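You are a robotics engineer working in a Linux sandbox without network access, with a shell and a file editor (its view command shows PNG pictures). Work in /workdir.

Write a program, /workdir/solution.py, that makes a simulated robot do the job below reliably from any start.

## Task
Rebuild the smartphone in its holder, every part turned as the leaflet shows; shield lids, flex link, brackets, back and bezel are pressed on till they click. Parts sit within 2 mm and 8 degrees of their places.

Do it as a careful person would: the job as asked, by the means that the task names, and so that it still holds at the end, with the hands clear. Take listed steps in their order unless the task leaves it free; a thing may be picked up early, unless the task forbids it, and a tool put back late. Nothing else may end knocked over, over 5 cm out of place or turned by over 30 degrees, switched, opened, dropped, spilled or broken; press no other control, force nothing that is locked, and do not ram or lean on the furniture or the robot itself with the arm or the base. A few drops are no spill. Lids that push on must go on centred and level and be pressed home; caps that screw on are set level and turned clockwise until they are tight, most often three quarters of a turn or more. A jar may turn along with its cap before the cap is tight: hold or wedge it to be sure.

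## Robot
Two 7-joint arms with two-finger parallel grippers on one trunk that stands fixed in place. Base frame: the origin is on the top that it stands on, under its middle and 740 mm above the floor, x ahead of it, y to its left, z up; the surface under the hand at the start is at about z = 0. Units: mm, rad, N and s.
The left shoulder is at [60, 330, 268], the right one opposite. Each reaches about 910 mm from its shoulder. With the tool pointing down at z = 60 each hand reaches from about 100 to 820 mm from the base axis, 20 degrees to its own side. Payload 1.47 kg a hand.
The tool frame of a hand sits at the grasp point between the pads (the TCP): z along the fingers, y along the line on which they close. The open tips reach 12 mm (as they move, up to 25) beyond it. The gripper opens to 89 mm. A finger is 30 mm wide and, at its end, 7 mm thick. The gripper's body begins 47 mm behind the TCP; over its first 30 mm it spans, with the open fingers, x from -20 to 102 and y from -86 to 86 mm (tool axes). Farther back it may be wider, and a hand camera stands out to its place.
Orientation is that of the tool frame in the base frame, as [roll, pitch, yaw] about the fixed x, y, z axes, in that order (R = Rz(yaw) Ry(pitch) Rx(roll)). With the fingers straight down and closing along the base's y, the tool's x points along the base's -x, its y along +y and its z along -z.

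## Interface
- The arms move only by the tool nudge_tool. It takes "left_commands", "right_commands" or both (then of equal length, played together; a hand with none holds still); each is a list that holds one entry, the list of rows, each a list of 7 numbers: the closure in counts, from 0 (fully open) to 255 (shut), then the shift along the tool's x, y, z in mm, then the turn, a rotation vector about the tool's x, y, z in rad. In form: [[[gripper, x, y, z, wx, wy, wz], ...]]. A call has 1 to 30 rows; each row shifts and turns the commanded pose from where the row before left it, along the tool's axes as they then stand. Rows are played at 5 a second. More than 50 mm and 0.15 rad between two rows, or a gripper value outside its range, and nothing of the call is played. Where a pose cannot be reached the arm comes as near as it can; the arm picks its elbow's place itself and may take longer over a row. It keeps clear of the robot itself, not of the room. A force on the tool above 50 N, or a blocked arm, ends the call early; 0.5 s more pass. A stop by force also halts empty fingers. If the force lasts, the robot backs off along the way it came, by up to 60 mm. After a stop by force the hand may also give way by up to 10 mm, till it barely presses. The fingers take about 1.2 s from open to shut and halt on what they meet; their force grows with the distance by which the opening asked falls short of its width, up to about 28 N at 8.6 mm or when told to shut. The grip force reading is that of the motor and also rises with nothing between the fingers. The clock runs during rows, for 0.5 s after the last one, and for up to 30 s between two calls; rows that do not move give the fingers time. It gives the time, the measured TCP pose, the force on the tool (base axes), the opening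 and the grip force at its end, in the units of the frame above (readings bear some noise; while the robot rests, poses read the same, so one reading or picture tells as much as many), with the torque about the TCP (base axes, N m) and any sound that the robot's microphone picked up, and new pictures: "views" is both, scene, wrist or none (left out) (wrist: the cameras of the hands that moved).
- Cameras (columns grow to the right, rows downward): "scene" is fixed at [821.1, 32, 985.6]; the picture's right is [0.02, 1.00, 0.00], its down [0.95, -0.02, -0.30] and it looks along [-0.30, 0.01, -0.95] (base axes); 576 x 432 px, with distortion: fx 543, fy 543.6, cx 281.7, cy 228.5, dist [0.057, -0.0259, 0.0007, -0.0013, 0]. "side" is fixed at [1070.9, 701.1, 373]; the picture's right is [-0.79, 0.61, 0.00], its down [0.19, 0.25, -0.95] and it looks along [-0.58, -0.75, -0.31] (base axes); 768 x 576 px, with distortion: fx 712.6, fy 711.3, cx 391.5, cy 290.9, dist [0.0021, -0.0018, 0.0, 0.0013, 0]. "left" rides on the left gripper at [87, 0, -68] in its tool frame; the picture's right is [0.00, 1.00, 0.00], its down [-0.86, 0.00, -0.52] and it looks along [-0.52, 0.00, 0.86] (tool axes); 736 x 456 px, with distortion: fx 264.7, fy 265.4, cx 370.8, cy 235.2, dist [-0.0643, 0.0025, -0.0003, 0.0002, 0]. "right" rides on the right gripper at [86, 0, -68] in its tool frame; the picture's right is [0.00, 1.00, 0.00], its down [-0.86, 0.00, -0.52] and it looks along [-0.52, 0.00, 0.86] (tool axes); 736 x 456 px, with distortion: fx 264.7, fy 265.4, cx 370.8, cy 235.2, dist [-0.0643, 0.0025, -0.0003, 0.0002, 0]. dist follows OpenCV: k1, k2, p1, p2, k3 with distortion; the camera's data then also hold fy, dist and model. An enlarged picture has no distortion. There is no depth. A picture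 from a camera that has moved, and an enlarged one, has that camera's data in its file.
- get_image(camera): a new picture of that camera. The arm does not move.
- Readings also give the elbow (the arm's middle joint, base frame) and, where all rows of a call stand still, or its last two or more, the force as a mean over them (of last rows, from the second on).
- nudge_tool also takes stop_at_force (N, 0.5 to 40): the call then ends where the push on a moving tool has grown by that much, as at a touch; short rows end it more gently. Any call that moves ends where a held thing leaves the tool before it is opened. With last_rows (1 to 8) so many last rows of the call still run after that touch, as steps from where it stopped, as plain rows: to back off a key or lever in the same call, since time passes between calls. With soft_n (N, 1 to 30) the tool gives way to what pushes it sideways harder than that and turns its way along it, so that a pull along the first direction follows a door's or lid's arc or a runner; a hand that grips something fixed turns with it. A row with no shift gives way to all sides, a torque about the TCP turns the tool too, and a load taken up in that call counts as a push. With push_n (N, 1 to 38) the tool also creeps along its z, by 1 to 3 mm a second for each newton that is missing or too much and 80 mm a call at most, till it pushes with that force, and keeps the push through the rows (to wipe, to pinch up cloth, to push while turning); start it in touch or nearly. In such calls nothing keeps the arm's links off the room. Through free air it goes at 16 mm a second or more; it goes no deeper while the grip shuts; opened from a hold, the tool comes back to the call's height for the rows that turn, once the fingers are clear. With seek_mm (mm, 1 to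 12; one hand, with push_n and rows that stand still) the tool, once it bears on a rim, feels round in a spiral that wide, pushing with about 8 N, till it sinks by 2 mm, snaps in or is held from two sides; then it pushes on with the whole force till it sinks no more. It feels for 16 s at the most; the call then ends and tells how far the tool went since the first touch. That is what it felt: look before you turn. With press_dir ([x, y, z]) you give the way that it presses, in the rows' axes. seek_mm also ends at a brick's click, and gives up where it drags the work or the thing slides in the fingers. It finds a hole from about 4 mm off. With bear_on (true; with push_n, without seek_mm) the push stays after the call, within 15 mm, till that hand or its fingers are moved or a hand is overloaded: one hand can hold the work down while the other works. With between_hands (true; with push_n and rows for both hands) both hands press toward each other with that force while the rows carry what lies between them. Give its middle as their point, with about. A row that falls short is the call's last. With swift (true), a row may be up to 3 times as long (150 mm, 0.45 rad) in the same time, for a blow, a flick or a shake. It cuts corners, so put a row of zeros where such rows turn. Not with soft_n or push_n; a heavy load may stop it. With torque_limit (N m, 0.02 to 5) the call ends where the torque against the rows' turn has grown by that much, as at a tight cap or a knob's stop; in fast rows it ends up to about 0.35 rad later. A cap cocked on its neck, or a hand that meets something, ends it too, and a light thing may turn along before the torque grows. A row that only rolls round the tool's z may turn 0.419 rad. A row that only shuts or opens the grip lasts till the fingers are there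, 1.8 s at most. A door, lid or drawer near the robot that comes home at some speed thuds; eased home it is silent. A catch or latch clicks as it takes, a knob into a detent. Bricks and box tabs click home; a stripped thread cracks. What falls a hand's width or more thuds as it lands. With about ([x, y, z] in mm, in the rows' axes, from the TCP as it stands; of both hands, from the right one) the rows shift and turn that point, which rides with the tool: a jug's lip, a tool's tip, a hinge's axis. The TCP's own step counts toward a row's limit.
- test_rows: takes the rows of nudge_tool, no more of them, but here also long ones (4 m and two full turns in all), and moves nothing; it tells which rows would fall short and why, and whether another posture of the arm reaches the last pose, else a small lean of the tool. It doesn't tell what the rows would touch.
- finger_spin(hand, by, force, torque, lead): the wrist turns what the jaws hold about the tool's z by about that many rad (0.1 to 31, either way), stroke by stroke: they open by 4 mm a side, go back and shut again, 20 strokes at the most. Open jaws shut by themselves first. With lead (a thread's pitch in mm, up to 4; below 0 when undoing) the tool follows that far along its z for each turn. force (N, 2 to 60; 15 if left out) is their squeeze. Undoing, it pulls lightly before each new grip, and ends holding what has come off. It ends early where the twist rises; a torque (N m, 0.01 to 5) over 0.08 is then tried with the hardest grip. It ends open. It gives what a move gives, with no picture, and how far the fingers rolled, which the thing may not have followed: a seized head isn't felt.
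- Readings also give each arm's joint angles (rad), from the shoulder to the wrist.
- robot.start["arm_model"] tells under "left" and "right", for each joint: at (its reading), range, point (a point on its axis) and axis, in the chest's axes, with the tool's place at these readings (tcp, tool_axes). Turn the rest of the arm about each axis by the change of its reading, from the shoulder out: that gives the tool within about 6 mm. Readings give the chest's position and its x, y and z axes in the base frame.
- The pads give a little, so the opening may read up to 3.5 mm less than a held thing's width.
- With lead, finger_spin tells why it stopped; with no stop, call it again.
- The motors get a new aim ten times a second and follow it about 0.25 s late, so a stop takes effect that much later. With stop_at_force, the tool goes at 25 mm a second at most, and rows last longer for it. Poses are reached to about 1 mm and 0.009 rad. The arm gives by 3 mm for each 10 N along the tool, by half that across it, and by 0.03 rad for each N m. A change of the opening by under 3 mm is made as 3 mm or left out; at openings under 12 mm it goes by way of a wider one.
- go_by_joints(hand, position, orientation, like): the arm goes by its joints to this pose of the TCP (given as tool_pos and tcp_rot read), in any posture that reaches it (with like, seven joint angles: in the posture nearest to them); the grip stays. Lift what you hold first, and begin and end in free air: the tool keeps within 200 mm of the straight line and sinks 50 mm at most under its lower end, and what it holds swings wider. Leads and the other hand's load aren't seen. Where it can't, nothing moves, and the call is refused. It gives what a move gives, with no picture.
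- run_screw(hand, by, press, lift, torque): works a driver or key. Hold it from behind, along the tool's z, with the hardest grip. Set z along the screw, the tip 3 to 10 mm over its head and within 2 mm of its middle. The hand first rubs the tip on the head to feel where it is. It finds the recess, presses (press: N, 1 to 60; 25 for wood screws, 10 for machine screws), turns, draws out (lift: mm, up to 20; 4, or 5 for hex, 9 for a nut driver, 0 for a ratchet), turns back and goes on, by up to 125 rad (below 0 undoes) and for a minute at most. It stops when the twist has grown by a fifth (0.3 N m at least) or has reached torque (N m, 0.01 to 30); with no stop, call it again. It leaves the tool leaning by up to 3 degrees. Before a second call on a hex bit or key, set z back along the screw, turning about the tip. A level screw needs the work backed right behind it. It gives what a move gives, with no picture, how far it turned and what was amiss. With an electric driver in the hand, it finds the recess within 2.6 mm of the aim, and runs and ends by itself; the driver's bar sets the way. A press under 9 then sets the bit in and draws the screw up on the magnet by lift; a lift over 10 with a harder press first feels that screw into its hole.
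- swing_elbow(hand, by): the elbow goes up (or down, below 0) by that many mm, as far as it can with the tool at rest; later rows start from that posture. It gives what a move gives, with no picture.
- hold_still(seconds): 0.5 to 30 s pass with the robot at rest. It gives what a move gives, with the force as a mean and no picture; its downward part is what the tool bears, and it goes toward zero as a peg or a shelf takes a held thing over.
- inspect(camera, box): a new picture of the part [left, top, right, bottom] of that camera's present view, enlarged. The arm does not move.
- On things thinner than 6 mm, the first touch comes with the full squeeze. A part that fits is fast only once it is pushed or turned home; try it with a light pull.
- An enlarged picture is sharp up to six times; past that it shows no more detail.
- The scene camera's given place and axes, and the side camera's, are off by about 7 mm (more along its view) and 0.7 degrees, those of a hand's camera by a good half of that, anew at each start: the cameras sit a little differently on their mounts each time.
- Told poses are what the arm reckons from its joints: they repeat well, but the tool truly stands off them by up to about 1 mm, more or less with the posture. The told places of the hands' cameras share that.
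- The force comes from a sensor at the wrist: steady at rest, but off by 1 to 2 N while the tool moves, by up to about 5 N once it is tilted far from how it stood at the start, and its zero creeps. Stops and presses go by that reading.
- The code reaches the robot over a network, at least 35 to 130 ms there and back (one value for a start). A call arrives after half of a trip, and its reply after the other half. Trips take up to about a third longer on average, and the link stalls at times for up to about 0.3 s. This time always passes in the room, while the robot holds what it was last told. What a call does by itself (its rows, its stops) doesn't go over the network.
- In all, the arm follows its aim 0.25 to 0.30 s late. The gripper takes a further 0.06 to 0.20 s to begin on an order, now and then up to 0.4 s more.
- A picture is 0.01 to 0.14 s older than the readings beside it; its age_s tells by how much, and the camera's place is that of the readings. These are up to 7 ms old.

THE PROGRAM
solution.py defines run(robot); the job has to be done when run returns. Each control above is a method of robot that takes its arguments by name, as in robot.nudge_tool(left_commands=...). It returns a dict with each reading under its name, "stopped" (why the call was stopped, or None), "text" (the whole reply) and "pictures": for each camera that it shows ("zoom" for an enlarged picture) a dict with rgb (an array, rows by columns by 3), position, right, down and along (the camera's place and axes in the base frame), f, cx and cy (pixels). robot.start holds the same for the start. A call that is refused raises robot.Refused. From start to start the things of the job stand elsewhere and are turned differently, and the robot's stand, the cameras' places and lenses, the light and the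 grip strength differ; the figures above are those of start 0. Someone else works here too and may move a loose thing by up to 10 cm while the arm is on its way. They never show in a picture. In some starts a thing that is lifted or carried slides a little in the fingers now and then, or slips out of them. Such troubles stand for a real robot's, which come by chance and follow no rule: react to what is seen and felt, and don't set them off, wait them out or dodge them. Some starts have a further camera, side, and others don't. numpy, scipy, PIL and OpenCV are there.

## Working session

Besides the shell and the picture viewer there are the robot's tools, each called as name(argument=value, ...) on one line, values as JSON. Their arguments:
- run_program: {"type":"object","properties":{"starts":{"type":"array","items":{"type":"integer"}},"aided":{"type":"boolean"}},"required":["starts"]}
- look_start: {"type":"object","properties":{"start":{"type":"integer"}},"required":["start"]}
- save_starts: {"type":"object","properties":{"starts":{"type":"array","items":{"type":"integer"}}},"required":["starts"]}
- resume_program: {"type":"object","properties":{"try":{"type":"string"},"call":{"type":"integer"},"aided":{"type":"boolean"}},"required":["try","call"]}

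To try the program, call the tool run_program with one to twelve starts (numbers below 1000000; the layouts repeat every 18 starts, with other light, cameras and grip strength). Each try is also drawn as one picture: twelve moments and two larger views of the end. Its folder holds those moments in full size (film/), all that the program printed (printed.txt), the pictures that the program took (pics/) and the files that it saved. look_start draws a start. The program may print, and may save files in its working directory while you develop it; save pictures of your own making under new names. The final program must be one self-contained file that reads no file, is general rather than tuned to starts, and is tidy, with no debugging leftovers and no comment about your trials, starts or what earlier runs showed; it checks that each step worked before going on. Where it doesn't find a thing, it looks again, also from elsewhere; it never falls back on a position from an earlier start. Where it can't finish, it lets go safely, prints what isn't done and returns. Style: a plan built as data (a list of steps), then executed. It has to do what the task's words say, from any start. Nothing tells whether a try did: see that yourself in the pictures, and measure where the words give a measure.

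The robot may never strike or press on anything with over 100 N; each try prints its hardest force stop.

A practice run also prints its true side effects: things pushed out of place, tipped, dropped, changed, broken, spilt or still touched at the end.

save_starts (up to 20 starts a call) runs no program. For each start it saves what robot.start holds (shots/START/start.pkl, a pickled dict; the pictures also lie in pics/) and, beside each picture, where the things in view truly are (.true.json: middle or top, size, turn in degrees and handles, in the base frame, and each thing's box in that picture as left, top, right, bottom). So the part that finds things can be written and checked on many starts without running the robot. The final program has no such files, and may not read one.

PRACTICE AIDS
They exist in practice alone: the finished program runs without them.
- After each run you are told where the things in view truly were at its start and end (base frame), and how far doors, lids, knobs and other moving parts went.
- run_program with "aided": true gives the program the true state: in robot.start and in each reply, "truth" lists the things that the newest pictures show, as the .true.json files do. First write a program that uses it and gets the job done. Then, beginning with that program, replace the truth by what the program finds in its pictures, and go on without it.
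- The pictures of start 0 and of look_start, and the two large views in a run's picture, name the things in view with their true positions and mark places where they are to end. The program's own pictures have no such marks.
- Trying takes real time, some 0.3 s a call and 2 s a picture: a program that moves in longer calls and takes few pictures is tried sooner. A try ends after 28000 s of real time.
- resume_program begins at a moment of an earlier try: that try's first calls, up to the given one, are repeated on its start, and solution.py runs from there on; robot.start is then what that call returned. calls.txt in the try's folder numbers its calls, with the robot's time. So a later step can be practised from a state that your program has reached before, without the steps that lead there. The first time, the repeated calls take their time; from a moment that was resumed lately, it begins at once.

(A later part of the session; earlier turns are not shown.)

```bash
cd /workdir && cat src/d_arm.py
```

```text
# ---------------------------------------------------------------- an arm and its hand

DOWN = np.diag([-1.0, 1.0, -1.0])
FULL_WIDTH, TIP_THICKNESS, PAD_CORNER, WRIST_LENGTH, REACH = 88.8, 5.7, 13.5, 247.0, 705.0
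ANGLE_STEP = np.radians(0.5)
SWIVELS = (0, -0.3, -0.6, 0.3, -0.9, 0.6, -1.2)
SAFE_HEIGHT, SAFE_ROOM = 52.0, 18.0
HOPELESS = 15.0     # a move that costs this much would run into something
SOLES = np.array([(x, side, near + share * (far - near), share, up)
                  for half, near, far, up in ((16, 0, 7, 0), (8, 7, 13, 7.5), (16, 0, 7, 8), (16, 0, 7, 16))
                  for side in SIGNS for x in np.linspace(-half, half, 21) for share in np.linspace(0, 1, 6 if up < 8 else 2)])


def tip_length(width):
    """How far the finger tips reach beyond the TCP; the fingers swing on 55 mm links."""
    return np.sqrt(55 ** 2 - (width / 2 - 8.94) ** 2) - 30.04


def tip_level(tool, width):
    """The height of the finger tips; where the hand is pitched, that of their lower corners."""
    return tool((0, 0, tip_length(width)))[2] - PAD_CORNER * max(0, abs(tool.R[2, 0]) - 0.02)


def upright(x, y, z, yaw, pitch=0.0):
    """A tool pose with the fingers down; at yaw 0 the camera is on the robot's side, and pitch lowers it."""
    return Pose((x, y, z), turn(yaw * Z) @ DOWN @ turn(-pitch * Y))


def heading(tool):
    return np.arctan2(-tool.R[0, 1], tool.R[1, 1])


def lowest(tool):
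    """The height of the hand's lowest point."""
    return min(tool([(-16, 0, 25), (16, 0, 25)])[:, 2].min(), np.min(tool(HAND[:, :3])[:, 2] - HAND[:, 3]))


def raised(tool):
    """The pose, lifted where needed to clear everything on the table."""
    return tool.moved(max(0, SAFE_HEIGHT - lowest(tool)) * Z)


def finger_blocks(tool, width):
    tip = tip_length(width)
    return [block(tool, (-x, s * (width / 2 + y0), tip - z0), (x, s * (width / 2 + y1), tip - z1))
            for s in SIGNS for x, y0, y1, z0, z1 in ((15, 0, 7, 0, 45), (8, 7, 13, 7.5, 45), (12, 0, 28, 40, 70))]


def finger_soles(width, spread_by=0.0):
    """Points on the lower faces of the fingers and their ribs (tool axes), swept as they open by spread_by."""
    x, side, y, share, up = SOLES.T
    return np.column_stack([x, side * (width / 2 + y + share * spread_by / 2), tip_length(width) - up])


def nearest_on(line, pose):
    """The pose on a chain of rows that is nearest to the given one."""
    between = [a.moved(t * (b.p - a.p), t * rotvec_of(b.R @ a.R.T))
               for a, b in zip(line, line[1:]) for t in np.linspace(0, 1, 41)]
    return min(between, key=lambda q: np.linalg.norm(q.p - pose.p) + 30 * np.linalg.norm(q.R - pose.R))


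class Arm:
    """One arm: keeps the commanded pose, plans its moves, and takes pictures with the hand's camera."""

    def __init__(self, robot, side):
        self.robot, self.side, self.reply = robot, side, robot.start
        self.chain = Chain(robot.start, side)
        self.shoulder, self.sign = self.chain.shoulder, self.chain.sign
        self.aim, self.closure, self.heard = self.pose, 0, False
        self.lens = robot.start["pictures"][side]
        axes = Rotation.from_matrix(np.column_stack([self.lens[k] for k in ("right", "down", "along")]))
        self.camera = self.pose.inv @ Pose(self.lens["position"], axes.as_matrix())
        self.zoom, self.tip_error = 1.0, 0.0
        self.leaflet = None

    def read(self, name):
        return np.array(self.reply[f"{self.side}_{name}"], float)

    @property
    def pose(self):
        return Pose(self.read("tool_pos"), Rotation.from_euler("xyz", self.read("tcp_rot")).as_matrix())

    @property
    def width(self):
        return float(self.read("width"))

    @property
    def opening(self):
        """The opening that the fingers were last told."""
        return FULL_WIDTH * (1 - self.closure / 255)

    @property
    def holding(self):
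        return self.read("grip_force") > 6 and self.width > 2

    @property
    def tip_height(self):
        return tip_level(self.pose, self.width) - self.tip_error

    def outward(self, place):
        """The yaw at which the last joint is in the middle of its range, with the camera on the far side."""
        return np.arctan2(*(place - self.shoulder)[1::-1]) + np.pi

    def stretch(self, tool):
        """By how many mm a tool pose lies beyond the arm's reach."""
        return np.linalg.norm(tool((0, 0, -WRIST_LENGTH)) - self.shoulder) - REACH

    def crowding(self, joints):
        """A cost for coming near the leaflet."""
        lack = max(0, SAFE_ROOM - self.chain.room(joints, self.leaflet)) / 10 if self.leaflet else 0.0
        return lack ** 2 + lack ** 3

    def postures(self, tool):
        """The joint angles that reach a tool pose on the arm's own side of the table, each after its cost."""
        stretch = self.stretch(tool)
        for swivel in SWIVELS if stretch < 0 and tool.p[1] * self.sign > -220 else ():
            joints = self.chain.solve(tool, swivel)
            if joints is not None and self.chain.under_wrist(joints) > SAFE_HEIGHT:
                yield (self.crowding(joints) + 0.3 * abs(swivel) + max(0, abs(joints[6]) - 2.1) ** 2
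                       + max(0, stretch + 60) / 100), joints

    def strain(self, tool):
        """The cost of the best posture for a tool pose; it is infinite out of reach."""
        best = np.inf
        for cost, joints in self.postures(tool):
            best = min(best, cost)
            if not self.crowding(joints):
                break
        return best

    def route(self, start, end):
        """The cost and the stops of a way between two postures that neither sags nor brushes the leaflet."""
        floor = min(SAFE_HEIGHT, *(lowest(self.chain.tool(q)) for q in (start, end))) - 4
        back, middle = np.array([0, -0.12, 0, 0, 0, 0.12, 0]), (start + end) / 2
        shoulder_first = np.r_[end[0], start[1:]]
        found = []
        for vias in ([], [middle + back], [middle + 2 * back], [middle + 3.5 * back],
                     [start + 3 * back, end + 3 * back], [shoulder_first + back]):
            stops = [start, *vias, end]
            line = [a + t * (b - a) for a, b in zip(stops, stops[1:]) for t in np.arange(1, 11) / 10]
            sag = max(0, floor - min(min(lowest(self.chain.tool(q)), self.chain.under_wrist(q)) for q in line))
            found.append((max(map(self.crowding, line)) + sag + 0.2 * len(vias), stops[1:]))
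            if found[-1][0] <= self.crowding(end) + 0.4:
                break
        return min(found, key=lambda item: item[0])

    def jump(self, goal, low):
        """Go by the joints to the goal, in a posture that also suits the pose low that is to follow."""
        start, ways = self.read("joint angles"), []
        for cost, joints in sorted(self.postures(low), key=lambda item: item[0]):
            end = self.chain.solve(goal, joints[2])
            if end is not None and (len(ways) < 2 or cost < min(way[0] for way in ways)):
                detour, stops = self.route(start, end)
                ways += [(cost + detour, stops)] * bool(detour < HOPELESS + self.crowding(start))
        for _, stops in sorted(ways, key=lambda way: way[0]):
            if _ > 1.5: log('   jump cost', round(_, 1), stops, goal.p)  # DEV
            try:
                for joints in stops:
                    tool = goal if joints is stops[-1] else self.chain.tool(joints)
                    self.note(self.robot.go_by_joints(
                        hand=self.side, position=tool.p.tolist(), like=joints.tolist(),
                        orientation=Rotation.from_matrix(tool.R).as_euler("xyz").tolist()))
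                    self.aim = self.pose if self.reply["stopped"] else tool
                    if self.reply["stopped"]:
                        return False
                if np.abs(self.read("joint angles") - joints).max() > 0.25: log('   posture off', self.read("joint angles"), joints)  # DEV
                return True
            except self.robot.Refused:
                log('   refused', sys.exc_info()[1], start, stops)  # DEV
                continue
        raise Setback(f"the {self.side} arm has no way there")

    def travel(self, goal, low=None):
        """Go up to a height that clears everything, across, and down to the goal."""
        start, end = raised(self.aim), raised(goal)
        if np.linalg.norm(end.p - start.p) < 45 and np.linalg.norm(end.R - start.R) < 0.3:
            arrived = self.go(start, end, goal, still=2)
        else:
            arrived = ((start.p[2] - self.aim.p[2] < 1 or self.go(start, still=0))
                       and self.jump(end, low or goal) and self.go(goal, still=2))
        if not arrived:
            raise Setback(f"the {self.side} arm was stopped: {self.reply['stopped']}")

    def note(self, reply):
        self.reply = reply
        self.heard |= "snap" in reply["text"]
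        odd(reply)  # DEV

    def play(self, poses=(), still=1, openings=(), **options):
        """Go through the poses, one row each, and rest; tells whether all rows were played.

        openings gives the fingers' opening for the first rows.
        """
        poses = [*poses] or [self.aim]
        poses += poses[-1:] * still
        for i in range(0, len(poses), 30):
            rows, line = [], [self.aim, *poses[i:i + 30]]
            for number, pose in enumerate(poses[i:i + 30], i):
                if number < len(openings):
                    self.set_opening(openings[number])
                step, self.aim = self.aim.inv @ pose, pose
                rows.append([self.closure, *step.p.tolist(), *rotvec_of(step.R).tolist()])
            self.note(self.robot.nudge_tool(**{f"{self.side}_commands": [rows]}, **options))
            if self.reply["stopped"]:
                self.aim = self.pose if "now the measured" in self.reply["text"] else nearest_on(line, self.pose)
                return False
        return True

    def go(self, *goals, stride=30.0, still=1, **options):
        """Go in straight lines through the goals."""
        poses = []
        for start, goal in zip((self.aim, *goals), goals):
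            shift, rotvec = goal.p - start.p, rotvec_of(goal.R @ start.R.T)
            count = np.ceil(max(np.linalg.norm(shift) / stride, np.linalg.norm(rotvec) / 0.14) - 1e-6)
            poses += [start.moved(t * shift, t * rotvec) for t in np.arange(1, count + 1) / max(count, 1)]
        return self.play(poses, still, **options)

    def rise(self, by):
        return self.go(self.aim.moved(by * Z), still=2)

    def feel(self, by, stride=2.0):
        """Go down till something is met, and stay in touch with it; tells whether anything was.

        The force reading wavers while the arm moves, so a touch only counts if it lasts at rest.
        """
        end, free = self.aim.moved(-by * Z), self.read("force")[2]
        for _ in range(6):
            if self.aim.p[2] < end.p[2] + 0.5 or self.go(end, stride=stride, still=0, stop_at_force=2.5):
                return False
            self.rise(-1)
            if self.read("force")[2] - free > 1.2:
                break
            log('     false touch', round(self.aim.p[2] - end.p[2], 1), round(self.read("force")[2] - free, 1))  # DEV
        return True

    def set_opening(self, width):
        """Takes effect with the next rows."""
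        self.closure = int(np.clip(round(255 * (1 - width / FULL_WIDTH)), 0, 255))

    def grip(self, width):
        """Move the fingers to an opening and let them come to rest."""
        self.set_opening(width)
        self.play(still=0)
        self.play(still=2)

    def viewpoint(self, target, yaw, distance, slant, pitch=0.0):
        """A tool pose within reach whose camera sees the target, slant rad ahead of straight down."""
        tool = upright(0, 0, 0, yaw, pitch)
        sight = turn(yaw * Z) @ (np.sin(slant), 0, -np.cos(slant))
        tool = raised(tool.moved(target - distance * sight - (tool @ self.camera).p))
        while self.stretch(tool) > -15:
            tool = tool.moved(5 * unit((self.shoulder - tool.p) * (1, 1, 0)))
        return tool

    def face(self, target, yaws, distance, slant, pitch=0.0, blocks=()):
        """Go to a viewpoint at the first of the yaws that comes easily and has none of the blocks in the way."""
        def cost(rank, tool):
            hidden = any(b.crossed(np.array([target - 5 * Z]), (tool @ self.camera).p)[0] for b in blocks)
            return self.strain(tool) + 0.25 * rank + 2 * hidden

        tools = (self.viewpoint(target, yaw, distance, slant, pitch) for yaw in yaws)
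        self.travel(min(enumerate(tools), key=lambda item: cost(*item))[1])

    def look(self, points, margin=10.0):
        """An enlarged picture of the room around the points."""
        q = (self.pose @ self.camera).inv(np.atleast_2d(points))
        pixels = (self.lens["cx"], self.lens["cy"]) + self.lens["f"] * q[:, :2] / np.maximum(q[:, 2:], 10)
        size = np.array(self.lens["rgb"].shape[1::-1])
        need = np.ptp(pixels, axis=0) + 2 * margin * self.lens["f"] / max(q[:, 2].min(), 10)
        half = size / 2 * np.clip(np.max(need / size), 1 / 6, 1)
        middle = np.clip((pixels.min(0) + pixels.max(0)) / 2, half, size - half)
        box = [int(round(v)) for v in (*(middle - half), *(middle + half))]
        picture = self.robot.inspect(camera=self.side, box=box)["pictures"]["zoom"]
        return View(picture, self.pose, self.camera, self.zoom, finger_blocks(self.pose, self.width))

    def look_at(self, shape, pose, margin=12.0):
        return self.look(shape.bounds(pose).corners(), margin)
```

```bash
cd /workdir && cat src/g_bench.py src/d_0kin.py; ls runs | tail -30; ls runs/047_start4; cat l.sh ep.sh lg.sh
```

```text
# ---------------------------------------------------------------- the bench: arms, leaflet and holder

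STATIONS = (110, -110, 330, -330, 550, -550)
OTHER_STATIONS = (10, 220, -220, 440, -440)
NEAR, FAR, STRIP = 270, 730, 110


class Bench:
    """Knows where the holder stands and what is in it. One arm works at a time, and the other is parked."""

    def __init__(self, robot):
        self.arms = [Arm(robot, side) for side in ("left", "right")]
        self.arm, self.parked = self.arms[0], set()
        self.frames, self.seated = {}, []

    @property
    def frame(self):
        """The frame's pose, as the working arm has it."""
        return self.frames[self.arm]

    @property
    def mat(self):
        return self.frame.p[2] - FRAME_HEIGHT

    @property
    def riders(self):
        return [(part.shape, Pose(part.seat)) for part in self.seated]

    @property
    def other(self):
        return next(arm for arm in self.arms if arm is not self.arm)

    @property
    def tippy(self):
        return [part.shape.bounds(Pose(part.seat)) for part in self.seated if part.tippy]

    def built(self, frame=Pose(), without=None):
        return FRAME.blocks(frame) + [b for part in self.seated if part is not without
                                      for b in part.shape.blocks(frame @ Pose(part.seat))]

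    def on_holder(self, place, margin=0):
        return np.all(np.abs(self.frame.inv(place)[:2]) < FRAME.size[:2] / 2 + margin)

    def behind_leaflet(self, place):
        across, _, out = self.arm.leaflet.pose.inv(place)
        return abs(across) < self.arm.leaflet.half[0] + 30 and out < self.arm.leaflet.half[2] + 2

    def mistaken(self, sighting):
        """Whether what was seen is in truth the leaflet or a part in its seat."""
        place = self.frame.inv(sighting.middle)
        return self.behind_leaflet(sighting.middle) or any(
            np.linalg.norm(place - part.seat - part.shape.middle) < 3
            or not part.shape.boxes[0].placed(Pose(part.seat)).distance(place) for part in self.seated)

    def use(self, arm):
        for other in self.arms:
            if other is not arm:
                self.park(other)
        self.parked.discard(arm)
        self.arm = arm
        return arm

    def easiest(self, options):
        """The cost, arm and choice of the best of the options, each a cost, the tool poses it needs and a choice."""
        winner = np.inf, None, None
        for cost, tools, choice in sorted(options, key=lambda option: option[0]):
            for arm in self.arms:
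                total = cost + 0.2 * (arm is not self.arm)
                for tool in tools:
                    strain = arm.strain(tool) if total < winner[0] else 0
                    total += strain if strain < HOPELESS else np.inf
                if total < winner[0]:
                    winner = total, arm, choice
        return winner

    def arm_for(self, y):
        """The working arm if that line of the table suits it, else the other."""
        return self.use(self.arm if y * self.arm.sign > -60 else self.other)

    def park(self, arm):
        if arm not in self.parked:
            arm.travel(upright(360, 480 * arm.sign, 360, np.pi + 0.4 * arm.sign))
            self.parked.add(arm)

    def overview(self, y, reach):
        """A picture of the strip of table across y, from high above."""
        arm = self.arm
        arm.set_opening(FULL_WIDTH)
        arm.face(np.array([(NEAR + FAR) / 2, y, 0]), np.pi + arm.sign * np.pi / 2 * np.array(SIGNS), 300, 0, -0.33)
        return arm.look([(x, y + s * reach, 0) for x in (NEAR, FAR) for s in SIGNS], 0)

    def find_leaflet(self):
        """Learn where the leaflet stands, which the arms have to keep clear of."""
        arm = self.arm
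        for x, y, z in ((330, 130, 450), (380, 220, 480), (380, 150, 400)):
            arm.travel(upright(x, y, z, np.pi, 0.25))
            view = arm.look([(250, side, height) for side in (-400, 600) for height in (0, 300)])
            sheet, score = find_sheet(view)
            log('leaflet', fmt(sheet), round(score, 2)); keep('leaf', view, P=sheet)  # DEV
            if score > 0.5:
                for each in self.arms:
                    each.leaflet = block(sheet, (-210, -155, -8), (210, 148.5, 0))
                return
        raise Setback("the leaflet was not found")

    def find_holder(self):
        arm = self.use(self.arm)
        for y in arm.sign * np.array([80, -120, 280, 0]):
            plan = Plan(self.overview(y, 200), ((NEAR + FAR) / 2, y, FRAME_HEIGHT + 4), (280, 240), 1.6)
            guess = plan.search(HOLDER, [flat(*plan.middle, yaw) for yaw in spread(2 * np.pi, 0.04)], 1)[0][1]
            arm.face(guess.p, arm.outward(guess.p) + np.array([0, -1, 1]), 230, 0.1)
            view = arm.look_at(FRAME, guess, 25)
            frame, score = max((find_frame_near(view, guess.moved(0, yaw * Z), self.riders) for yaw in (0, np.pi)),
                               key=lambda item: item[1])
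            log('holder', fmt(guess), fmt(frame), round(score, 2)); keep('holder', view, F=frame)  # DEV
            if score > 0.65:
                self.frames = self.frames or dict.fromkeys(self.arms, flat(*guess.p, frame.yaw))
                return self.note_frame(frame)
        raise Setback("the holder was not found")

    def note_frame(self, seen):
        """The holder is loose: follow its slide over the mat."""
        slide = flat(*seen.p[:2], 0, seen.yaw) @ flat(*self.frame.p[:2], 0, self.frame.yaw).inv
        self.frames = {arm: slide @ frame for arm, frame in self.frames.items()}

    def sight_frame(self, view, blocks=()):
        """The frame's exact pose in a close view, or None where the holder has gone."""
        def fitted(start):
            return fit([view], FRAME, start, (1, 1, 0.06, 0.001, 0.001, 0.003), (9, 5, 2.5, 1.5), blocks, self.riders)

        frame, score = fitted(self.frame)
        if score < 0.7:
            starts = (self.frame @ flat(x, y, 0) for x in (-1.5, 0, 1.5) for y in (-1.5, 0, 1.5))
            frame, score = max(map(fitted, starts), key=lambda item: item[1])
        if apart(frame.p, self.frame.p) > 0.8:
            frame, score = fitted(Pose((*frame.p[:2], self.frame.p[2]), frame.R))
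        log('   frame', frame.p - self.frame.p, round(np.degrees(wrap(frame.yaw - self.frame.yaw)), 2), round(score, 2))  # DEV
        if score < 0.5:
            keep('noframe', view, F=frame)  # DEV
            return None
        self.note_frame(frame)
        return frame

    def tied(self, view, blocks=()):
        """The view in the frame's axes, or None where the holder has gone."""
        frame = self.sight_frame(view, blocks)
        return frame and view.relative_to(frame)

    def examine(self, part=None):
        """Views of a part's seat, or of the whole frame, from aslant and from straight above (frame axes)."""
        arm = self.use(self.arm)
        shape, seat = (part or BACK).shape, Pose((part or BACK).seat)
        arm.set_opening(FULL_WIDTH)
        for _ in range(2):
            place, views = self.frame @ seat, []
            yaws = heading(arm.aim) + np.array([0, 1, -1, 2]) * np.pi / 2 if part else place.yaw + np.array([0, np.pi])
            for slant in (0.55, 0):
                arm.face(place(shape.middle), yaws, 140 + shape.radius / 3, slant)
                views.append(self.tied(arm.look_at(shape, place, 35 - shape.radius / 4), shape.blocks(place) if part else ()))
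                if views[-1]: keep('after' if part else 'review', views[-1], part=(part or BACK).name, P=seat)  # DEV
            if all(views):
                return views
            self.find_holder()
        raise Setback("the holder keeps moving")

    def sight_seat(self, views, part):
        """How far a part is from its seat, as the views have it; infinite where it does not show there."""
        blocks, found = self.built(without=part), []
        for shift in (0 * Z, *(2 * sign * axis + Z for axis in (X, Y) for sign in SIGNS)):
            seen, score = fit(views, part.shape, Pose(part.seat + shift), (1, 1, 1, 0.1, 0.1, 0.1), (9, 5, 3, 2, 1.5), blocks)
            found.append((score * colour_score(views, part.shape, seen, blocks) ** 0.7 - 0.08 * shift.any(), seen))
        score, seen = max(found, key=lambda item: item[0])
        log('  seat', part.name, fmt(Pose(part.seat).inv @ seen), round(part.offset(seen), 2), round(score, 2))  # DEV
        return part.offset(seen) if score > 0.35 else np.inf

    def displaced(self):
        """The parts that lie loose and uncovered in the frame and have left their seats."""
        views = self.examine()
        loose = [part for part in self.seated if not part.clicks and views[-1].sees(
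            part.corners() + part.seat + part.shape.size[2] * Z, self.built(without=part)).mean() > 0.6]
        return [part for part in loose if self.sight_seat(views, part) > 1.15]

    def calibrate(self, side):
        """Learn where a hand's camera sits by looking at the frame from all round, and where its tips end."""
        arm = self.use(next(arm for arm in self.arms if arm.side == side))
        stations = [(-2.4, 0.3, 0.55, 170), (-1.9, 0, 0.7, 135), (-1.3, -0.35, -0.1, 150), (-0.6, 0, 0.25, 230),
                    (0.1, 0, 0.7, 130), (0.7, 0.3, 0.55, 190), (1.3, -0.35, -0.1, 150), (2.2, 0, 0.7, 135)]
        arm.set_opening(FULL_WIDTH)
        edges = []
        for wrist, pitch, slant, distance in stations:
            tools = (arm.viewpoint(self.frame.p, arm.outward(self.frame.p) + wrist, distance, s, pitch)
                     for s in (slant, slant - 0.3, slant + 0.3))
            tool = next((tool for tool in tools if arm.strain(tool) < 2.5), None)
            if tool:
                arm.travel(tool)
                view = arm.look_at(FRAME, self.frame)
                seen, score = find_frame_near(view, self.frame)
                log('  cal view', seen.p - self.frame.p, round(score, 2))  # DEV
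                if score > 0.7 and apart(seen.p, self.frame.p) < 18:
                    edges.append(find_edges(view, FRAME, seen, 1.5))
        if len(edges) < 5:
            self.find_holder()
            raise Setback(f"the {side} camera saw too little of the frame")
        self.frames[arm] = solve_camera(arm, self.frame, edges)
        log('cal', fmt(self.frame), arm.camera.p, arm.zoom, len(edges))  # DEV

    def gauge_tips(self):
        """Touch the frame, to learn where the finger tips are in the camera's pictures."""
        arm = self.arm
        arm.set_opening(0)
        arm.travel(min((self.frame @ upright(14, -14, tip_length(0) + 4, k * np.pi / 2) for k in (1, 3)), key=arm.strain))
        touched = arm.feel(7, stride=1)
        frame = self.sight_frame(arm.look_at(FRAME, self.frame))
        tips = arm.pose((0, 0, tip_length(0)))
        arm.set_opening(10)
        arm.rise(20)
        if not (touched and frame):
            self.find_holder()
            raise Setback("the finger tips missed the frame")
        arm.tip_error = frame.inv(tips)[2]
        log('tip error', arm.tip_error)  # DEV


# ---------------------------------------------------------------- an arm's joints
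# Links are stood in for by balls (x, y, z, radius): the left upper arm from its shoulder, the hand from the TCP.

UPPER_ARM = np.array([(-8, -70, 0, 70), *((0, -45, z, 68) for z in range(0, 151, 25)),
                      *((0, 0, z, 55) for z in range(100, 301, 25))])
HAND = np.array([*((x, y, z, radius) for x, z, radius in ((0, -55, 22), (78, -72, 26)) for y in (-30, 0, 30)),
                 (0, -20, -105, 40), (0, 20, -105, 40), (0, 0, -160, 48), (0, 0, -235, 60)])
WRIST_RADIUS = 65.0


class Chain:
    """The kinematics of one arm, from the robot's own description of it."""

    def __init__(self, start, side):
        model, chest = start["arm_model"][side], Pose(start["chest position"], np.transpose(start["chest axes"]))
        self.points, self.axes = chest(model["point"]), unit(np.array(model["axis"]) @ chest.R.T)
        self.at, self.limits = np.array(model["at"]), np.array(model["range"])
        self.rest = chest @ Pose(model["tcp"], Rotation.from_matrix(np.transpose(model["tool_axes"])).as_matrix())
        self.shoulder, self.sign = self.points[1], np.sign(self.points[1][1])

    def shifts(self, joints):
        """How each link has moved from where the description has it."""
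        turns = [turn(axis * angle) for axis, angle in zip(self.axes, joints - self.at)]
        return [*itertools.accumulate((Pose(p - R @ p, R) for p, R in zip(self.points, turns)), Pose.__matmul__)]

    def tool(self, joints):
        return self.shifts(joints)[-1] @ self.rest

    def balls(self, joints):
        """The middles and radii of the balls that stand in for the upper arm, the wrist and the hand."""
        shifts = self.shifts(joints)
        upper = Pose(self.shoulder, turn(self.axes[0] * joints[0]) @ turn(joints[1] * Y) * (1, self.sign, 1))
        middles = upper(UPPER_ARM[:, :3]), shifts[4](self.points[5]), (shifts[-1] @ self.rest)(HAND[:, :3])
        return np.vstack(middles), np.r_[UPPER_ARM[:, 3], WRIST_RADIUS, HAND[:, 3]]

    def room(self, joints, obstacle):
        middles, radii = self.balls(joints)
        return np.min(obstacle.distance(middles) - radii)

    def under_wrist(self, joints):
        return self.shifts(joints)[4](self.points[5])[2] - WRIST_RADIUS

    def solve(self, tool, swivel):
        """The joint angles for a tool pose with the third joint at swivel, or None; at 0 the elbow is up."""
        dx, dy, _ = tool.p - self.shoulder
        bearing = np.arctan2(dy, dx)
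        joints = np.array([-self.sign * bearing - 0.7 * swivel, 0.4, swivel, 1.8, 0, 0.9,
                           self.sign * wrap(heading(tool) - bearing - np.pi)])
        for _ in range(20):
            shifts = self.shifts(joints)
            now = shifts[-1] @ self.rest
            error = np.r_[tool.p - now.p, 300 * rotvec_of(tool.R @ now.R.T)]
            if np.abs(error).max() < 0.5:
                joints = wrap(joints)
                spare = np.minimum(joints - self.limits[:, 0], self.limits[:, 1] - joints)
                return joints if spare.min() > 0.1 else None
            axes = np.array([s.R @ axis for s, axis in zip(shifts, self.axes)])
            levers = now.p - [s(point) for s, point in zip(shifts, self.points)]
            J = np.hstack([np.cross(axes, levers), 300 * axes]).T * (np.arange(7) != 2)
            step = np.linalg.solve(J.T @ J + 30 * np.eye(7), J.T @ error)
            joints = joints + step / max(1, np.abs(step).max() / 0.5)
        return None
041_start60
041_start61
041_start62
041_start63
041_start64
041_start65
042_start61
043_start61
044_start61
045_start62
046_start0
046_start10
046_start12
046_start13
046_start14
046_start15
046_start17
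046_start2
046_start4
046_start6
046_start7
046_start9
047_start0
047_start10
047_start13
047_start15
047_start16
047_start2
047_start4
047_start6
calls.txt
film
film.png
log.txt
log0.pkl
pics
printed.txt
snaps.pkl
solution.py
# l.sh RUN FROM N
tail -n +$2 runs/$1/log.txt | sed -E 's/   frame \[[^]]*\] [-0-9.]+ [0-9.]+$//; s/ +/ /g; s/stopped \((left|right) hand\): the held thing left the tool.*/LEFT-TOOL/' | grep -v '^\s*\(\[[0-9]*\]\)*\s*$' | grep -v "${X:-zzzz}" | head -$3 | cut -c1-${W:-200}
# ep.sh RUN: one line per part that needed more than one attempt
python - "$@" <<'PY'
import sys,re,glob
for pat in sys.argv[1:]:
  for r in sorted(glob.glob('runs/'+pat)):
    L=open(r+'/log.txt').read().split('\n'); eps=[]
    for n,l in enumerate(L):
        m=re.match(r'(?:\[\d+\])*== (.*) ([\d.]+)$',l)
        if m:
            if not eps or eps[-1][0]!=m[1]: eps.append([m[1],n+1,[]])
            eps[-1][2].append('|')
        elif eps:
            e=eps[-1][2]
            if 'SETBACK' in l and 'practice' not in l: e.append({'ers met something':'MET','no longer there':'GONE','fingers lost it':'LOST','not at its seat':'NOTSEAT','did not go home':'NOTHOME','out of the fingers':'SLIP','slid in the fingers':'SLID!','cannot get at it':'HOPELESS'}.get(next((k for k in('ers met something','no longer there','fingers lost it','not at its seat','did not go home','out of the fingers','slid in the fingers','cannot get at it') if k in l),''),l.split('SETBACK')[1][:40]))
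            elif 'GAVE UP' in l: e.append('GAVEUP')
            elif 'DROP' in l: e.append('drop')
            elif 'SHOVE' in l: e.append('shove')
            elif 'DRAG' in l: e.append('drag')
            elif 'tips True' in l: e.append('tip')
            elif 'seat False' in l: e.append('rough')
            elif '  push ' in l: e.append('push')
            elif 'SLID' in l: e.append('sag')
            elif 'swept' in l: e.append('swept')
            elif 'passed its limit' in l: e.append('F50')
            elif 'leant' in l: e.append('LEANT')
    print(r[5:],len(eps),'parts')
    for nm,n,e in eps:
        if len(e)>1: print('   ',nm,f'@{n}',' '.join(e[1:])[:170])
PY
# lg.sh RUN PATTERN N [skip]: filtered log from the first line matching PATTERN
grep -v "steer " runs/$1/log.txt | sed -E 's/   frame \[[^]]*\] [-0-9.]+ [0-9.]+$//' | grep -v '^\s*\(\[[0-9]*\]\)*\s*$' | awk "/$2/{f=1} f" | sed -E 's/stopped \((left|right) hand\): the held thing left the tool.*/LEFT-TOOL/; s/ +/ /g' | tail -n +${4:-1} | head -$3 | cut -c1-${W:-190}
```

```bash
cd /workdir && cat x_base.py x_flip.py x_cfg.py x_none.py x_drop.py; grep -n -i "lean\|LEANT" runs/047_start*/log.txt | head -20; cat runs/047_start4/printed.txt | tail -20
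```

```text
import pickle,time,sys,re
np.set_printoptions(precision=2,suppress=True,linewidth=200)
def fmt(p): return f'{p.p} {np.degrees(rotvec_of(p.R)).round(1)}'
LOG=[]
OUT=[]
def say(*a,**k):
    if not OUT: OUT.append(open('log.txt','w'))
    print(*a,**k,file=OUT[0],flush=True)
BACKS=[]
def log(*a):
    if 'SETBACK' in str(a[0]) or a[0]=='DROP': BACKS.append((SNAPS[-1]['part'][:8] if SNAPS else '')+':'+str(a[1])[-22:])
    say(*[re.sub(r'array\(|np.float64\(','(',str(x)) for x in a])
def keep(tag,v,**k):
    LOG.append(dict(tag=tag,rgb=cv2.imencode('.jpg',np.clip(v.rgb,0,255).astype(np.uint8),[1,92])[1],pose=(v.pose.p,v.pose.R),f=v.f,centre=v.centre,tool=(v.tool.p,v.tool.R),blocks=[(b.pose.p,b.pose.R,b.half) for b in v.blocks],**{n:(x.p,x.R) if isinstance(x,Pose) else x for n,x in k.items()}))
    if tag not in('zoom',): say(f'[{len(LOG)-1}]',end='')
SEEN=set()
def odd(r):
    for l in r['text'].split('\n'):
        if not re.match(r'(t:|left_|right_|chest|truth|(left|right) joints allow)',l) and 'changed by as much as was asked' not in l:
            k=re.sub(r'[-\d.]+','#',l)
            if k not in SEEN or re.search('heard|leant|left the tool|stopped|short',l): SEEN.add(k); say('      TEXT',r.get('t'),l[:300])
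SNAPS=[]
def pp(p): return (p.p.tolist(),p.R.tolist())
def snap(f):
    b,s=f.bench,f.stock; t=max(a.reply.get('t',0) for a in b.arms)
    SNAPS.append(dict(t=t,part=f.part.name,arm=b.arm.side,arms=[(pp(a.camera),float(a.zoom),float(a.tip_error),pp(b.frames[a])) for a in b.arms],leaf=(pp(b.arm.leaflet.pose),b.arm.leaflet.half.tolist()),
      seated=[p.name for p in b.seated],leads=[(l.part.name,pp(l.pose),float(l.score)) for l in s.leads],stands={p.name:pp(q) for p,q in s.stands.items()},bare=[(p.tolist(),float(r)) for p,r in s.bare]))
    return t
real_run=run
def run(robot):
    t0=time.time(); c0=time.process_time()
    try: real_run(robot)
    finally: [pickle.dump(LOG[i:i+400],open(f'log{i//400}.pkl','wb')) for i in range(0,len(LOG),400)]; pickle.dump(SNAPS,open('snaps.pkl','wb')); print('real',round(time.time()-t0),'cpu',round(time.process_time()-c0),len(BACKS),'setbacks',*BACKS[:6],sep=' | ')
TRUTH=[]; T0=[time.time()]; CAP=[7000]
class Spy:
    def __init__(s,r): s.r=r
    def __getattr__(s,n): return getattr(s.r,n)
    def inspect(s,**k):
        if time.time()-T0[0]>CAP[0]: raise RuntimeError('practice time cap')
        r=s.r.inspect(**k); TRUTH[:]=r.get('truth') or []
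        if isinstance(r.get('truth'),dict): TRUTH[:]=r['truth'].get('things',[])
        return r
_keep=keep; LASTT={}
def keep(tag,v,**k):
    _keep(tag,v,**k)
    if tag in('comb','close','after') and 'part' in k:
        t=next((t for t in TRUTH if k['part'] in t['name']),None)
        if t: LOG[-1]['truth']=t
        s=t and f"{t['centre']} tilt {t['tilt']} yaw {t['yaw']}"
        if TRUTH and tag!='after' and LASTT.get(k['part'])!=s: LASTT[k['part']]=s; say(' truth',s)
_run0=run
def run(robot): T0[0]=time.time(); _run0(Spy(robot))

# practice only: turn parts upside down, then let the recovery turn them back
FLIP=[False]; HALF=[False]
def flipper(part):
    b=part.bodies[0]; m=Pose((0,0,(b.z0+b.z1)/2)); return m@Pose(R=turn(np.pi/2*X if HALF[0] else np.pi*Y))@m.inv
_rough=rough_grasps
def rough_grasps(part,depth,pose,bearing):
    if not FLIP[0]: yield from _rough(part,depth,pose,bearing); return
    F=flipper(part)
    for g in _rough(part,depth,pose@F,bearing):
        g.tool=F@g.tool; yield g
_tumble=Fitter.tumble
def tumble(self,tool):
    h=self.held
    if FLIP[0]: self.held=h@flipper(self.part)
    try: return _tumble(self,tool)
    finally: self.held=h
Fitter.tumble=tumble
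def exercise(bench,stock,part,half):
    HALF[0]=half
    f=Fitter(bench,stock,part); f.upsets=3; FLIP[0]=True; wary=0; steps=[0,0]
    while steps[not FLIP[0]]<(3 if FLIP[0] else 6):
        try:
            if wary: f.let_go()
            log('==',part.name,snap(f))
            found=stock.seek(part,wary)
            if not found: break
            s,views=found
            if FLIP[0] and s.pose.tilt>(1.2 if half else 2.9): FLIP[0]=False; log('FLIPPED',part.name,steps,round(s.pose.tilt,1)); stock.stands.pop(part,None)
            if not FLIP[0] and s.pose.tilt<.07: log('RIGHTED',part.name,steps); print('righted',part.name,steps); return
            steps[not FLIP[0]]+=1
            f.advance(s,views); wary=0
        except Setback as e: wary+=1; log('SETBACK',e)
    print('FAILED',part.name,steps); log('FAILED',part.name,steps); FLIP[0]=False
    with suppress(Setback): f.let_go()
_plan=make_plan
def make_plan(bench,stock):
    st=bench.arm.robot.start; rng=np.random.default_rng(int(abs(st['left_tool_pos'][0]*1000+st['right_tool_pos'][1]*77))+SEED)
    W={BEZEL:3,SILVER_BRACKET:7,BLACK_BRACKET:7,FLEX:7,MAIN_BOARD:3,CHARGING_BOARD:3,SMALL_LID:3,LARGE_LID:3,BACK:2}
    p=np.array([*W.values()]); ch=[[*W][i] for i in rng.choice(len(W),4,False,p/p.sum())]
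    return [s for s in _plan(bench,stock) if not s[0].startswith(('fit','check'))]+[('x',1,exercise,bench,stock,q,'brack' in q.name and rng.random()<.35) for q in ch]
_searches=Stock.searches
Stock.searches=lambda s,p,l:_searches(s,p,l)[:3]
CAP[0]=3600
RATE,SEED,TILT=0.45,3,0.35


# practice only: let go of parts on the way, to exercise the recovery
RNG=None; DROPS={}
_carry=Fitter.carry
def carry(self,goal,low):
    global RNG
    arm=self.arm
    if RNG is None: RNG=np.random.default_rng(int(abs(arm.robot.start['left_tool_pos'][0]*1000+arm.robot.start['right_tool_pos'][1]*77+arm.camera.p[0]*1e4))+SEED)
    if self.bench.on_holder(goal.p) and not DROPS.get(self.part) and RNG.random()<RATE:
        DROPS[self.part]=1
        a,b=raised(arm.aim),raised(goal); t=RNG.uniform(.25,1.0); d=unit(b.p-a.p)
        mid=a.moved(t*(b.p-a.p)-40*d,t*rotvec_of(b.R@a.R.T))
        if RNG.random()<TILT:
            for p in RNG.permutation([-1.1,-.9,-.7]):
                m2=raised(mid@Pose(R=turn(-p*Y))); m2=m2.moved(max(0,40-self.part.shape.bounds(m2@self.held).corners()[:,2].min())*Z)
                if arm.strain(m2)<3: mid=m2; break
        if arm.strain(mid)<5:
            _carry(self,mid,mid); o=arm.opening
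            arm.play([mid.moved(k*15*d) for k in (1,2,3)],still=2,openings=(o,min(FULL_WIDTH,arm.width+5)))
            pose=arm.pose@self.held
            self.stock.expect_near(self.part,pose.p)
            log('DROP',self.part.name,round(t,2),self.bench.frame.inv(pose.p))
            raise Setback('dropped for practice')
    _carry(self,goal,low)
Fitter.carry=carry

ATTEMPTS=10
_carry_out=carry_out
def carry_out(step):
    t=_carry_out(step)
    if t and step[0].startswith('fit') and 'main board' not in step[0]:
        log('GAVE UP',step[0],t); print('gave up',step[0],t); return None
    return t
_searches=Stock.searches
Stock.searches=lambda s,p,l:_searches(s,p,l)[:10]
runs/047_start16/log.txt:42:      TEXT 286.4 the left upper arm leant on something, up to 54 N
runs/047_start16/log.txt:47:      TEXT 287.5 the left upper arm leant on something, up to 48 N
runs/047_start16/log.txt:48:      TEXT 288.7 the left upper arm leant on something, up to 43 N
runs/047_start16/log.txt:49:      TEXT 289.7 the left upper arm leant on something, up to 43 N
runs/047_start16/log.txt:51:      TEXT 292.9 the left upper arm leant on something, up to 42 N
runs/047_start4/log.txt:156:      TEXT 1009.3 the left upper arm leant on something, up to 14 N
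runs/047_start4/log.txt:157:      TEXT 1011.2 the left upper arm leant on something, up to 15 N
runs/047_start4/log.txt:158:      TEXT 1012.4 the left upper arm leant on something, up to 12 N
runs/047_start4/log.txt:160:      TEXT 1013.6 the left upper arm leant on something, up to 12 N
runs/047_start4/log.txt:161:      TEXT 1015.2 the left upper arm leant on something, up to 57 N
runs/047_start4/log.txt:164:      TEXT 1016.6 the left upper arm leant on something, up to 56 N
runs/047_start4/log.txt:165:      TEXT 1017.8 the left upper arm leant on something, up to 55 N
runs/047_start4/log.txt:166:      TEXT 1018.8 the left upper arm leant on something, up to 55 N
runs/047_start4/log.txt:168:      TEXT 1022.6 the left upper arm leant on something, up to 47 N
righted main board [1, 2]
righted small shield lid [1, 1]
FAILED back [3, 0]
righted silver bracket [1, 1]
The phone is rebuilt.
real | 2084 | cpu | 560 | 5 | setbacks | main boa:s now the measured one | back:s now the measured one | back:s now the measured one | back: fingers met something | silver b: fingers met something
```

```bash
cd /workdir && W=220 X='steer' sh l.sh 047_start16 28 30; echo ----; W=220 X='steer' sh l.sh 047_start4 140 32
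```

```text
[17]survey -110 42 [('front cam', ([ 488., -150.]), (0.94)), ('fingerpri', ([ 382., -129.]), (0.92)), ('small shi', ([610., -41.]), (0.9)), ('earpiece', ([630., -33.]), (0.82)), ('main boar', ([530., -20.]), (0.8)), ('ba
 posture off [-0.02 0.01 -0.27 2.12 0.35 1.14 -2.02] [-0.28 0.01 0. 2.12 0.35 1.14 -2.02]
[23]survey -330 49 []
[27]survey -550 65 []
== flex link 220.7
[35] truth [480.0, 360.0, 14.0] tilt 0 yaw 90.0
[36] close flex link [479.72 360.12 14.66] [('flex link', ([479.89, 360.07, 13.93]), 0, (0.93), 0.0)]
 choose left costs [0.1] 0.1 w 11.0 tool [ 0.01 -36.4 27.85] [-114.8 114.8 23.1] seat False lift 0.0 0.0 tips True
[37][38] refit [-0.81 0.11 0. ] 1.0
 touch True 2.02 [-1.1 0.1 3.1]
 depth error 0.14
 shut 11.2 16.2 [0.1 0.4 0.4]
 aside 15.23 [ 418.7 -190.05 74.6 ] [-135.3 -2.8 -116.3] [-97.9 -4.38 -0. ]
 down True [-0.1 -0.25 -1.4 ] [0.8 1.1 3.3] [ 1.31 0.86 0.02 1.72 -1.67 1.35 2.57]
 TEXT 286.4 the left upper arm leant on something, up to 54 N
 TEXT 286.4 hardest press of base, trunk or arm so far: 54 N
 TEXT 286.4 stops so far: 1
 TEXT 286.4 stopped in row 4 (left hand): the arm was blocked (upper arm on something outside); the commanded pose is now the measured one
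 swept stopped in row 4 (left hand): the arm was blocked (upper arm on something outside); the commanded pose is now the measured one
 TEXT 287.5 the left upper arm leant on something, up to 48 N
 TEXT 288.7 the left upper arm leant on something, up to 43 N
 TEXT 289.7 the left upper arm leant on something, up to 43 N
== flex link 289.7
 TEXT 292.9 the left upper arm leant on something, up to 42 N
[39] truth [362.0, -194.0, 5.0] tilt 180 yaw 92.0
comb [ 404.16 -191.15 3.82] [(([ 361., -194., 5.]), 180, (0.94), 0.0), (([ 361., -194., 5.]), 180, (0.94), 0.0), (([ 361., -195., 5.]), 169, (0.9), 0.0), (([ 361., -194., 5.]), 165, (0.88), 0.0), (([ 361., -194., 6.]), 1
[40][41] close flex link [ 360.72 -194.27 4.97] []
[42] close flex link [ 360.72 -194.27 4.97] [('flex link', ([ 361.22, -193.99, 5.82]), 176, (0.76), 0.0)]
FLIPPED flex link [1, 0] 3.1
 choose right costs [0.3] 0.3 w 11.0 tool [ -1.7 -36.56 -24.44] [-20.9 -15.1 -87.9] seat False lift 0.0 0.0 tips True
----
[106][107][108] close silver bracket [415.65 292.59 16.55] [('silver br', ([409.92, 249.74, 3.13]), 0, (0.6), (0.0))]
 choose left costs [12.8, 17.66] 0.8 w 8.6 tool [26.8 -0.01 28.6 ] [-176.4 -0. 35.7] seat False lift 0.0 0.0 tips True
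[109][110] refit [ 0.29 0.22 -0. ] 0.83
 touch True 4.64 [-1.1 0.9 1.9]
 above wanted 4.0
SETBACK the fingers met something
== silver bracket 959.0
[111][112][113] close silver bracket [409.92 249.74 3.13] [('silver br', ([410.31, 244.33, 7.36]), 180, (0.85), (0.05))]
FLIPPED silver bracket [1, 0] 3.1
 choose left costs [1.03] 0.8 w 8.6 tool [-26.84 0. -23.18] [ -35.9 0. -176.4] seat False lift 0.0 0.0 tips True
[114][115] refit [ 0.07 0.13 -0. ] 0.79
 touch True 0.33 [-1.3 0. 2.6]
 depth error 0.27
 shut 8.8 18.8 [-0.5 -0.8 2.7]
 aside 13.61 [593.26 199.77 53.56] [ 67.5 -80.5 58. ] [17.13 96.49 -0. ]
 refused it found no way there; nothing moved [ 0.04 -0.1 -0.04 2.65 0.66 0.67 1.09] [([-0.2 , 0.95, 0. , 1.53, 1.18, 1.68, -2.52])]
 TEXT 1009.3 the left upper arm leant on something, up to 14 N
 TEXT 1011.2 the left upper arm leant on something, up to 15 N
 TEXT 1012.4 the left upper arm leant on something, up to 12 N
 down True [ 0.44 0.43 -0.06] [-1.1 0.7 2.1] [-0.42 1.03 0.3 1.51 0.98 1.51 -2.48]
 TEXT 1013.6 the left upper arm leant on something, up to 12 N
 TEXT 1015.2 the left upper arm leant on something, up to 57 N
 TEXT 1015.2 hardest press of base, trunk or arm so far: 57 N
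 swept None
 TEXT 1016.6 the left upper arm leant on something, up to 56 N
 TEXT 1017.8 the left upper arm leant on something, up to 55 N
 TEXT 1018.8 the left upper arm leant on something, up to 55 N
== silver bracket 1018.8
 TEXT 1022.6 the left upper arm leant on something, up to 47 N
[116]comb [597.05 217.21 4.14] [(([605., 265., 6.]), 7, (0.95), 0.0), (([606., 264., 7.]), 8, (0.95), 0.0), (([605., 265., 6.]), 0, (0.94), 0.0), (([604., 265., 6.]), 18, (0.89), 0.0), (([604., 265., 7.]), 32, (0.84), 0.
[117][118][119] close silver bracket [604.97 264.72 6.47] [('silver br', ([605.46, 264.23, 6.84]), 0, (0.88), 0.0)]
RIGHTED silver bracket [1, 1]
```

```bash
cd /workdir && grep -n "aside\|  down \|swept\|TEXT\|^.*==\|holder\|frame \[" runs/047_start10/log.txt | sed -E 's/ +/ /g' | cut -c1-200 | head -70
```

```text
2:[0]holder [491.25 21.93 30. ] [ -0. -0. -100.9] [492.36 18.8 30.64] [ -0.7 -0.5 -101.4] 1.0
12: frame [-0.08 -0.46 -0.12] 0.04 1.0
26: frame [0.07 0.01 0.01] 0.01 1.0
32:== main board 240.3
40: aside 9.2 [ 584.46 -371.75 28.1 ] [-132.8 -28. -95.8] [-89.8 -39.23 -0. ]
42: down True [0.14 1.65 3. ] [0.1 2.6 4.9] [ 0.51 0.71 -0.78 2.44 2.5 1.39 -2.64]
43: swept None
44:== main board 306.9
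55: aside 8.06 [ 581.48 -359.12 28.1 ] [-89. -78. -64.2] [-12.88 -97.15 -0. ]
56: down True [-0.38 -0.88 -1.2 ] [ 0.5 -0.3 4.5] [-0.48 0.89 -0. 1.68 1.11 1.48 -2.6 ]
57: swept None
58:== main board 386.3
63:== silver bracket 408.6
70: aside 13.57 [615.38 391.01 53.97] [-95.8 -59.7 -82.3] [-42.98 -88.07 -0. ]
71: down True [ 0.02 -0.11 -0.57] [-2.3 -0.5 2. ] [ 0.32 0.76 -0.02 1.97 -1.64 1.37 2.73]
72: swept None
73:== silver bracket 472.4
81: aside 11.96 [615.42 390.46 53.63] [-95.8 -59.7 -82.3] [-43.17 -87.98 -0. ]
82: down True [-0.32 -0.16 0.57] [-2.2 -0.7 2. ] [ 0.33 0.76 -0.02 1.98 -1.64 1.36 2.73]
83: swept None
84:== silver bracket 537.4
92: aside 11.96 [614.9 390.6 53.41] [-95.8 -59.7 -82.3] [-43.11 -88.01 -0. ]
93: down True [-0.3 -0.3 -1.41] [-2. -0.8 1.9] [ 0.33 0.77 -0.02 1.98 -1.64 1.37 2.74]
94: swept None
96:== flex link 605.7
106:== flex link 644.8
113:== flex link 683.2
117:== flex link 720.2
125:== flex link 756.7
132:== flex link 797.3
137:== small shield lid 834.8
144: aside 5.96 [ 425.54 -317.86 28.1 ] [-85.5 -80.6 -61.7] [ -6.03 -97.81 0. ]
147: down True [ 0.46 -0.24 2.3 ] [0.2 0.7 3.9] [-1.08 0.68 0.55 2.27 0.78 1.15 -2.69]
148: swept None
149:== small shield lid 884.5
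159: aside 4.53 [ 413.58 -345.88 28.1 ] [ 85. -81. 61.3] [-4.42 97.9 0. ]
160: down True [ 0.32 -0.02 1.9 ] [-0.1 -0.2 3.2] [ 1.08 0.66 -0.54 2.3 -0.78 1.15 2.72]
161: swept None
162:== small shield lid 948.5
172: aside 4.57 [ 414.15 -345.99 28.1 ] [ 85. -81. 61.3] [-4.89 97.88 0. ]
174: down True [ 0.65 -0.31 3.3 ] [ 4.5 -3. 3.1] [ 1.09 0.66 -0.55 2.3 -0.78 1.15 2.71]
175: swept None
176:== small shield lid 1012.7
```

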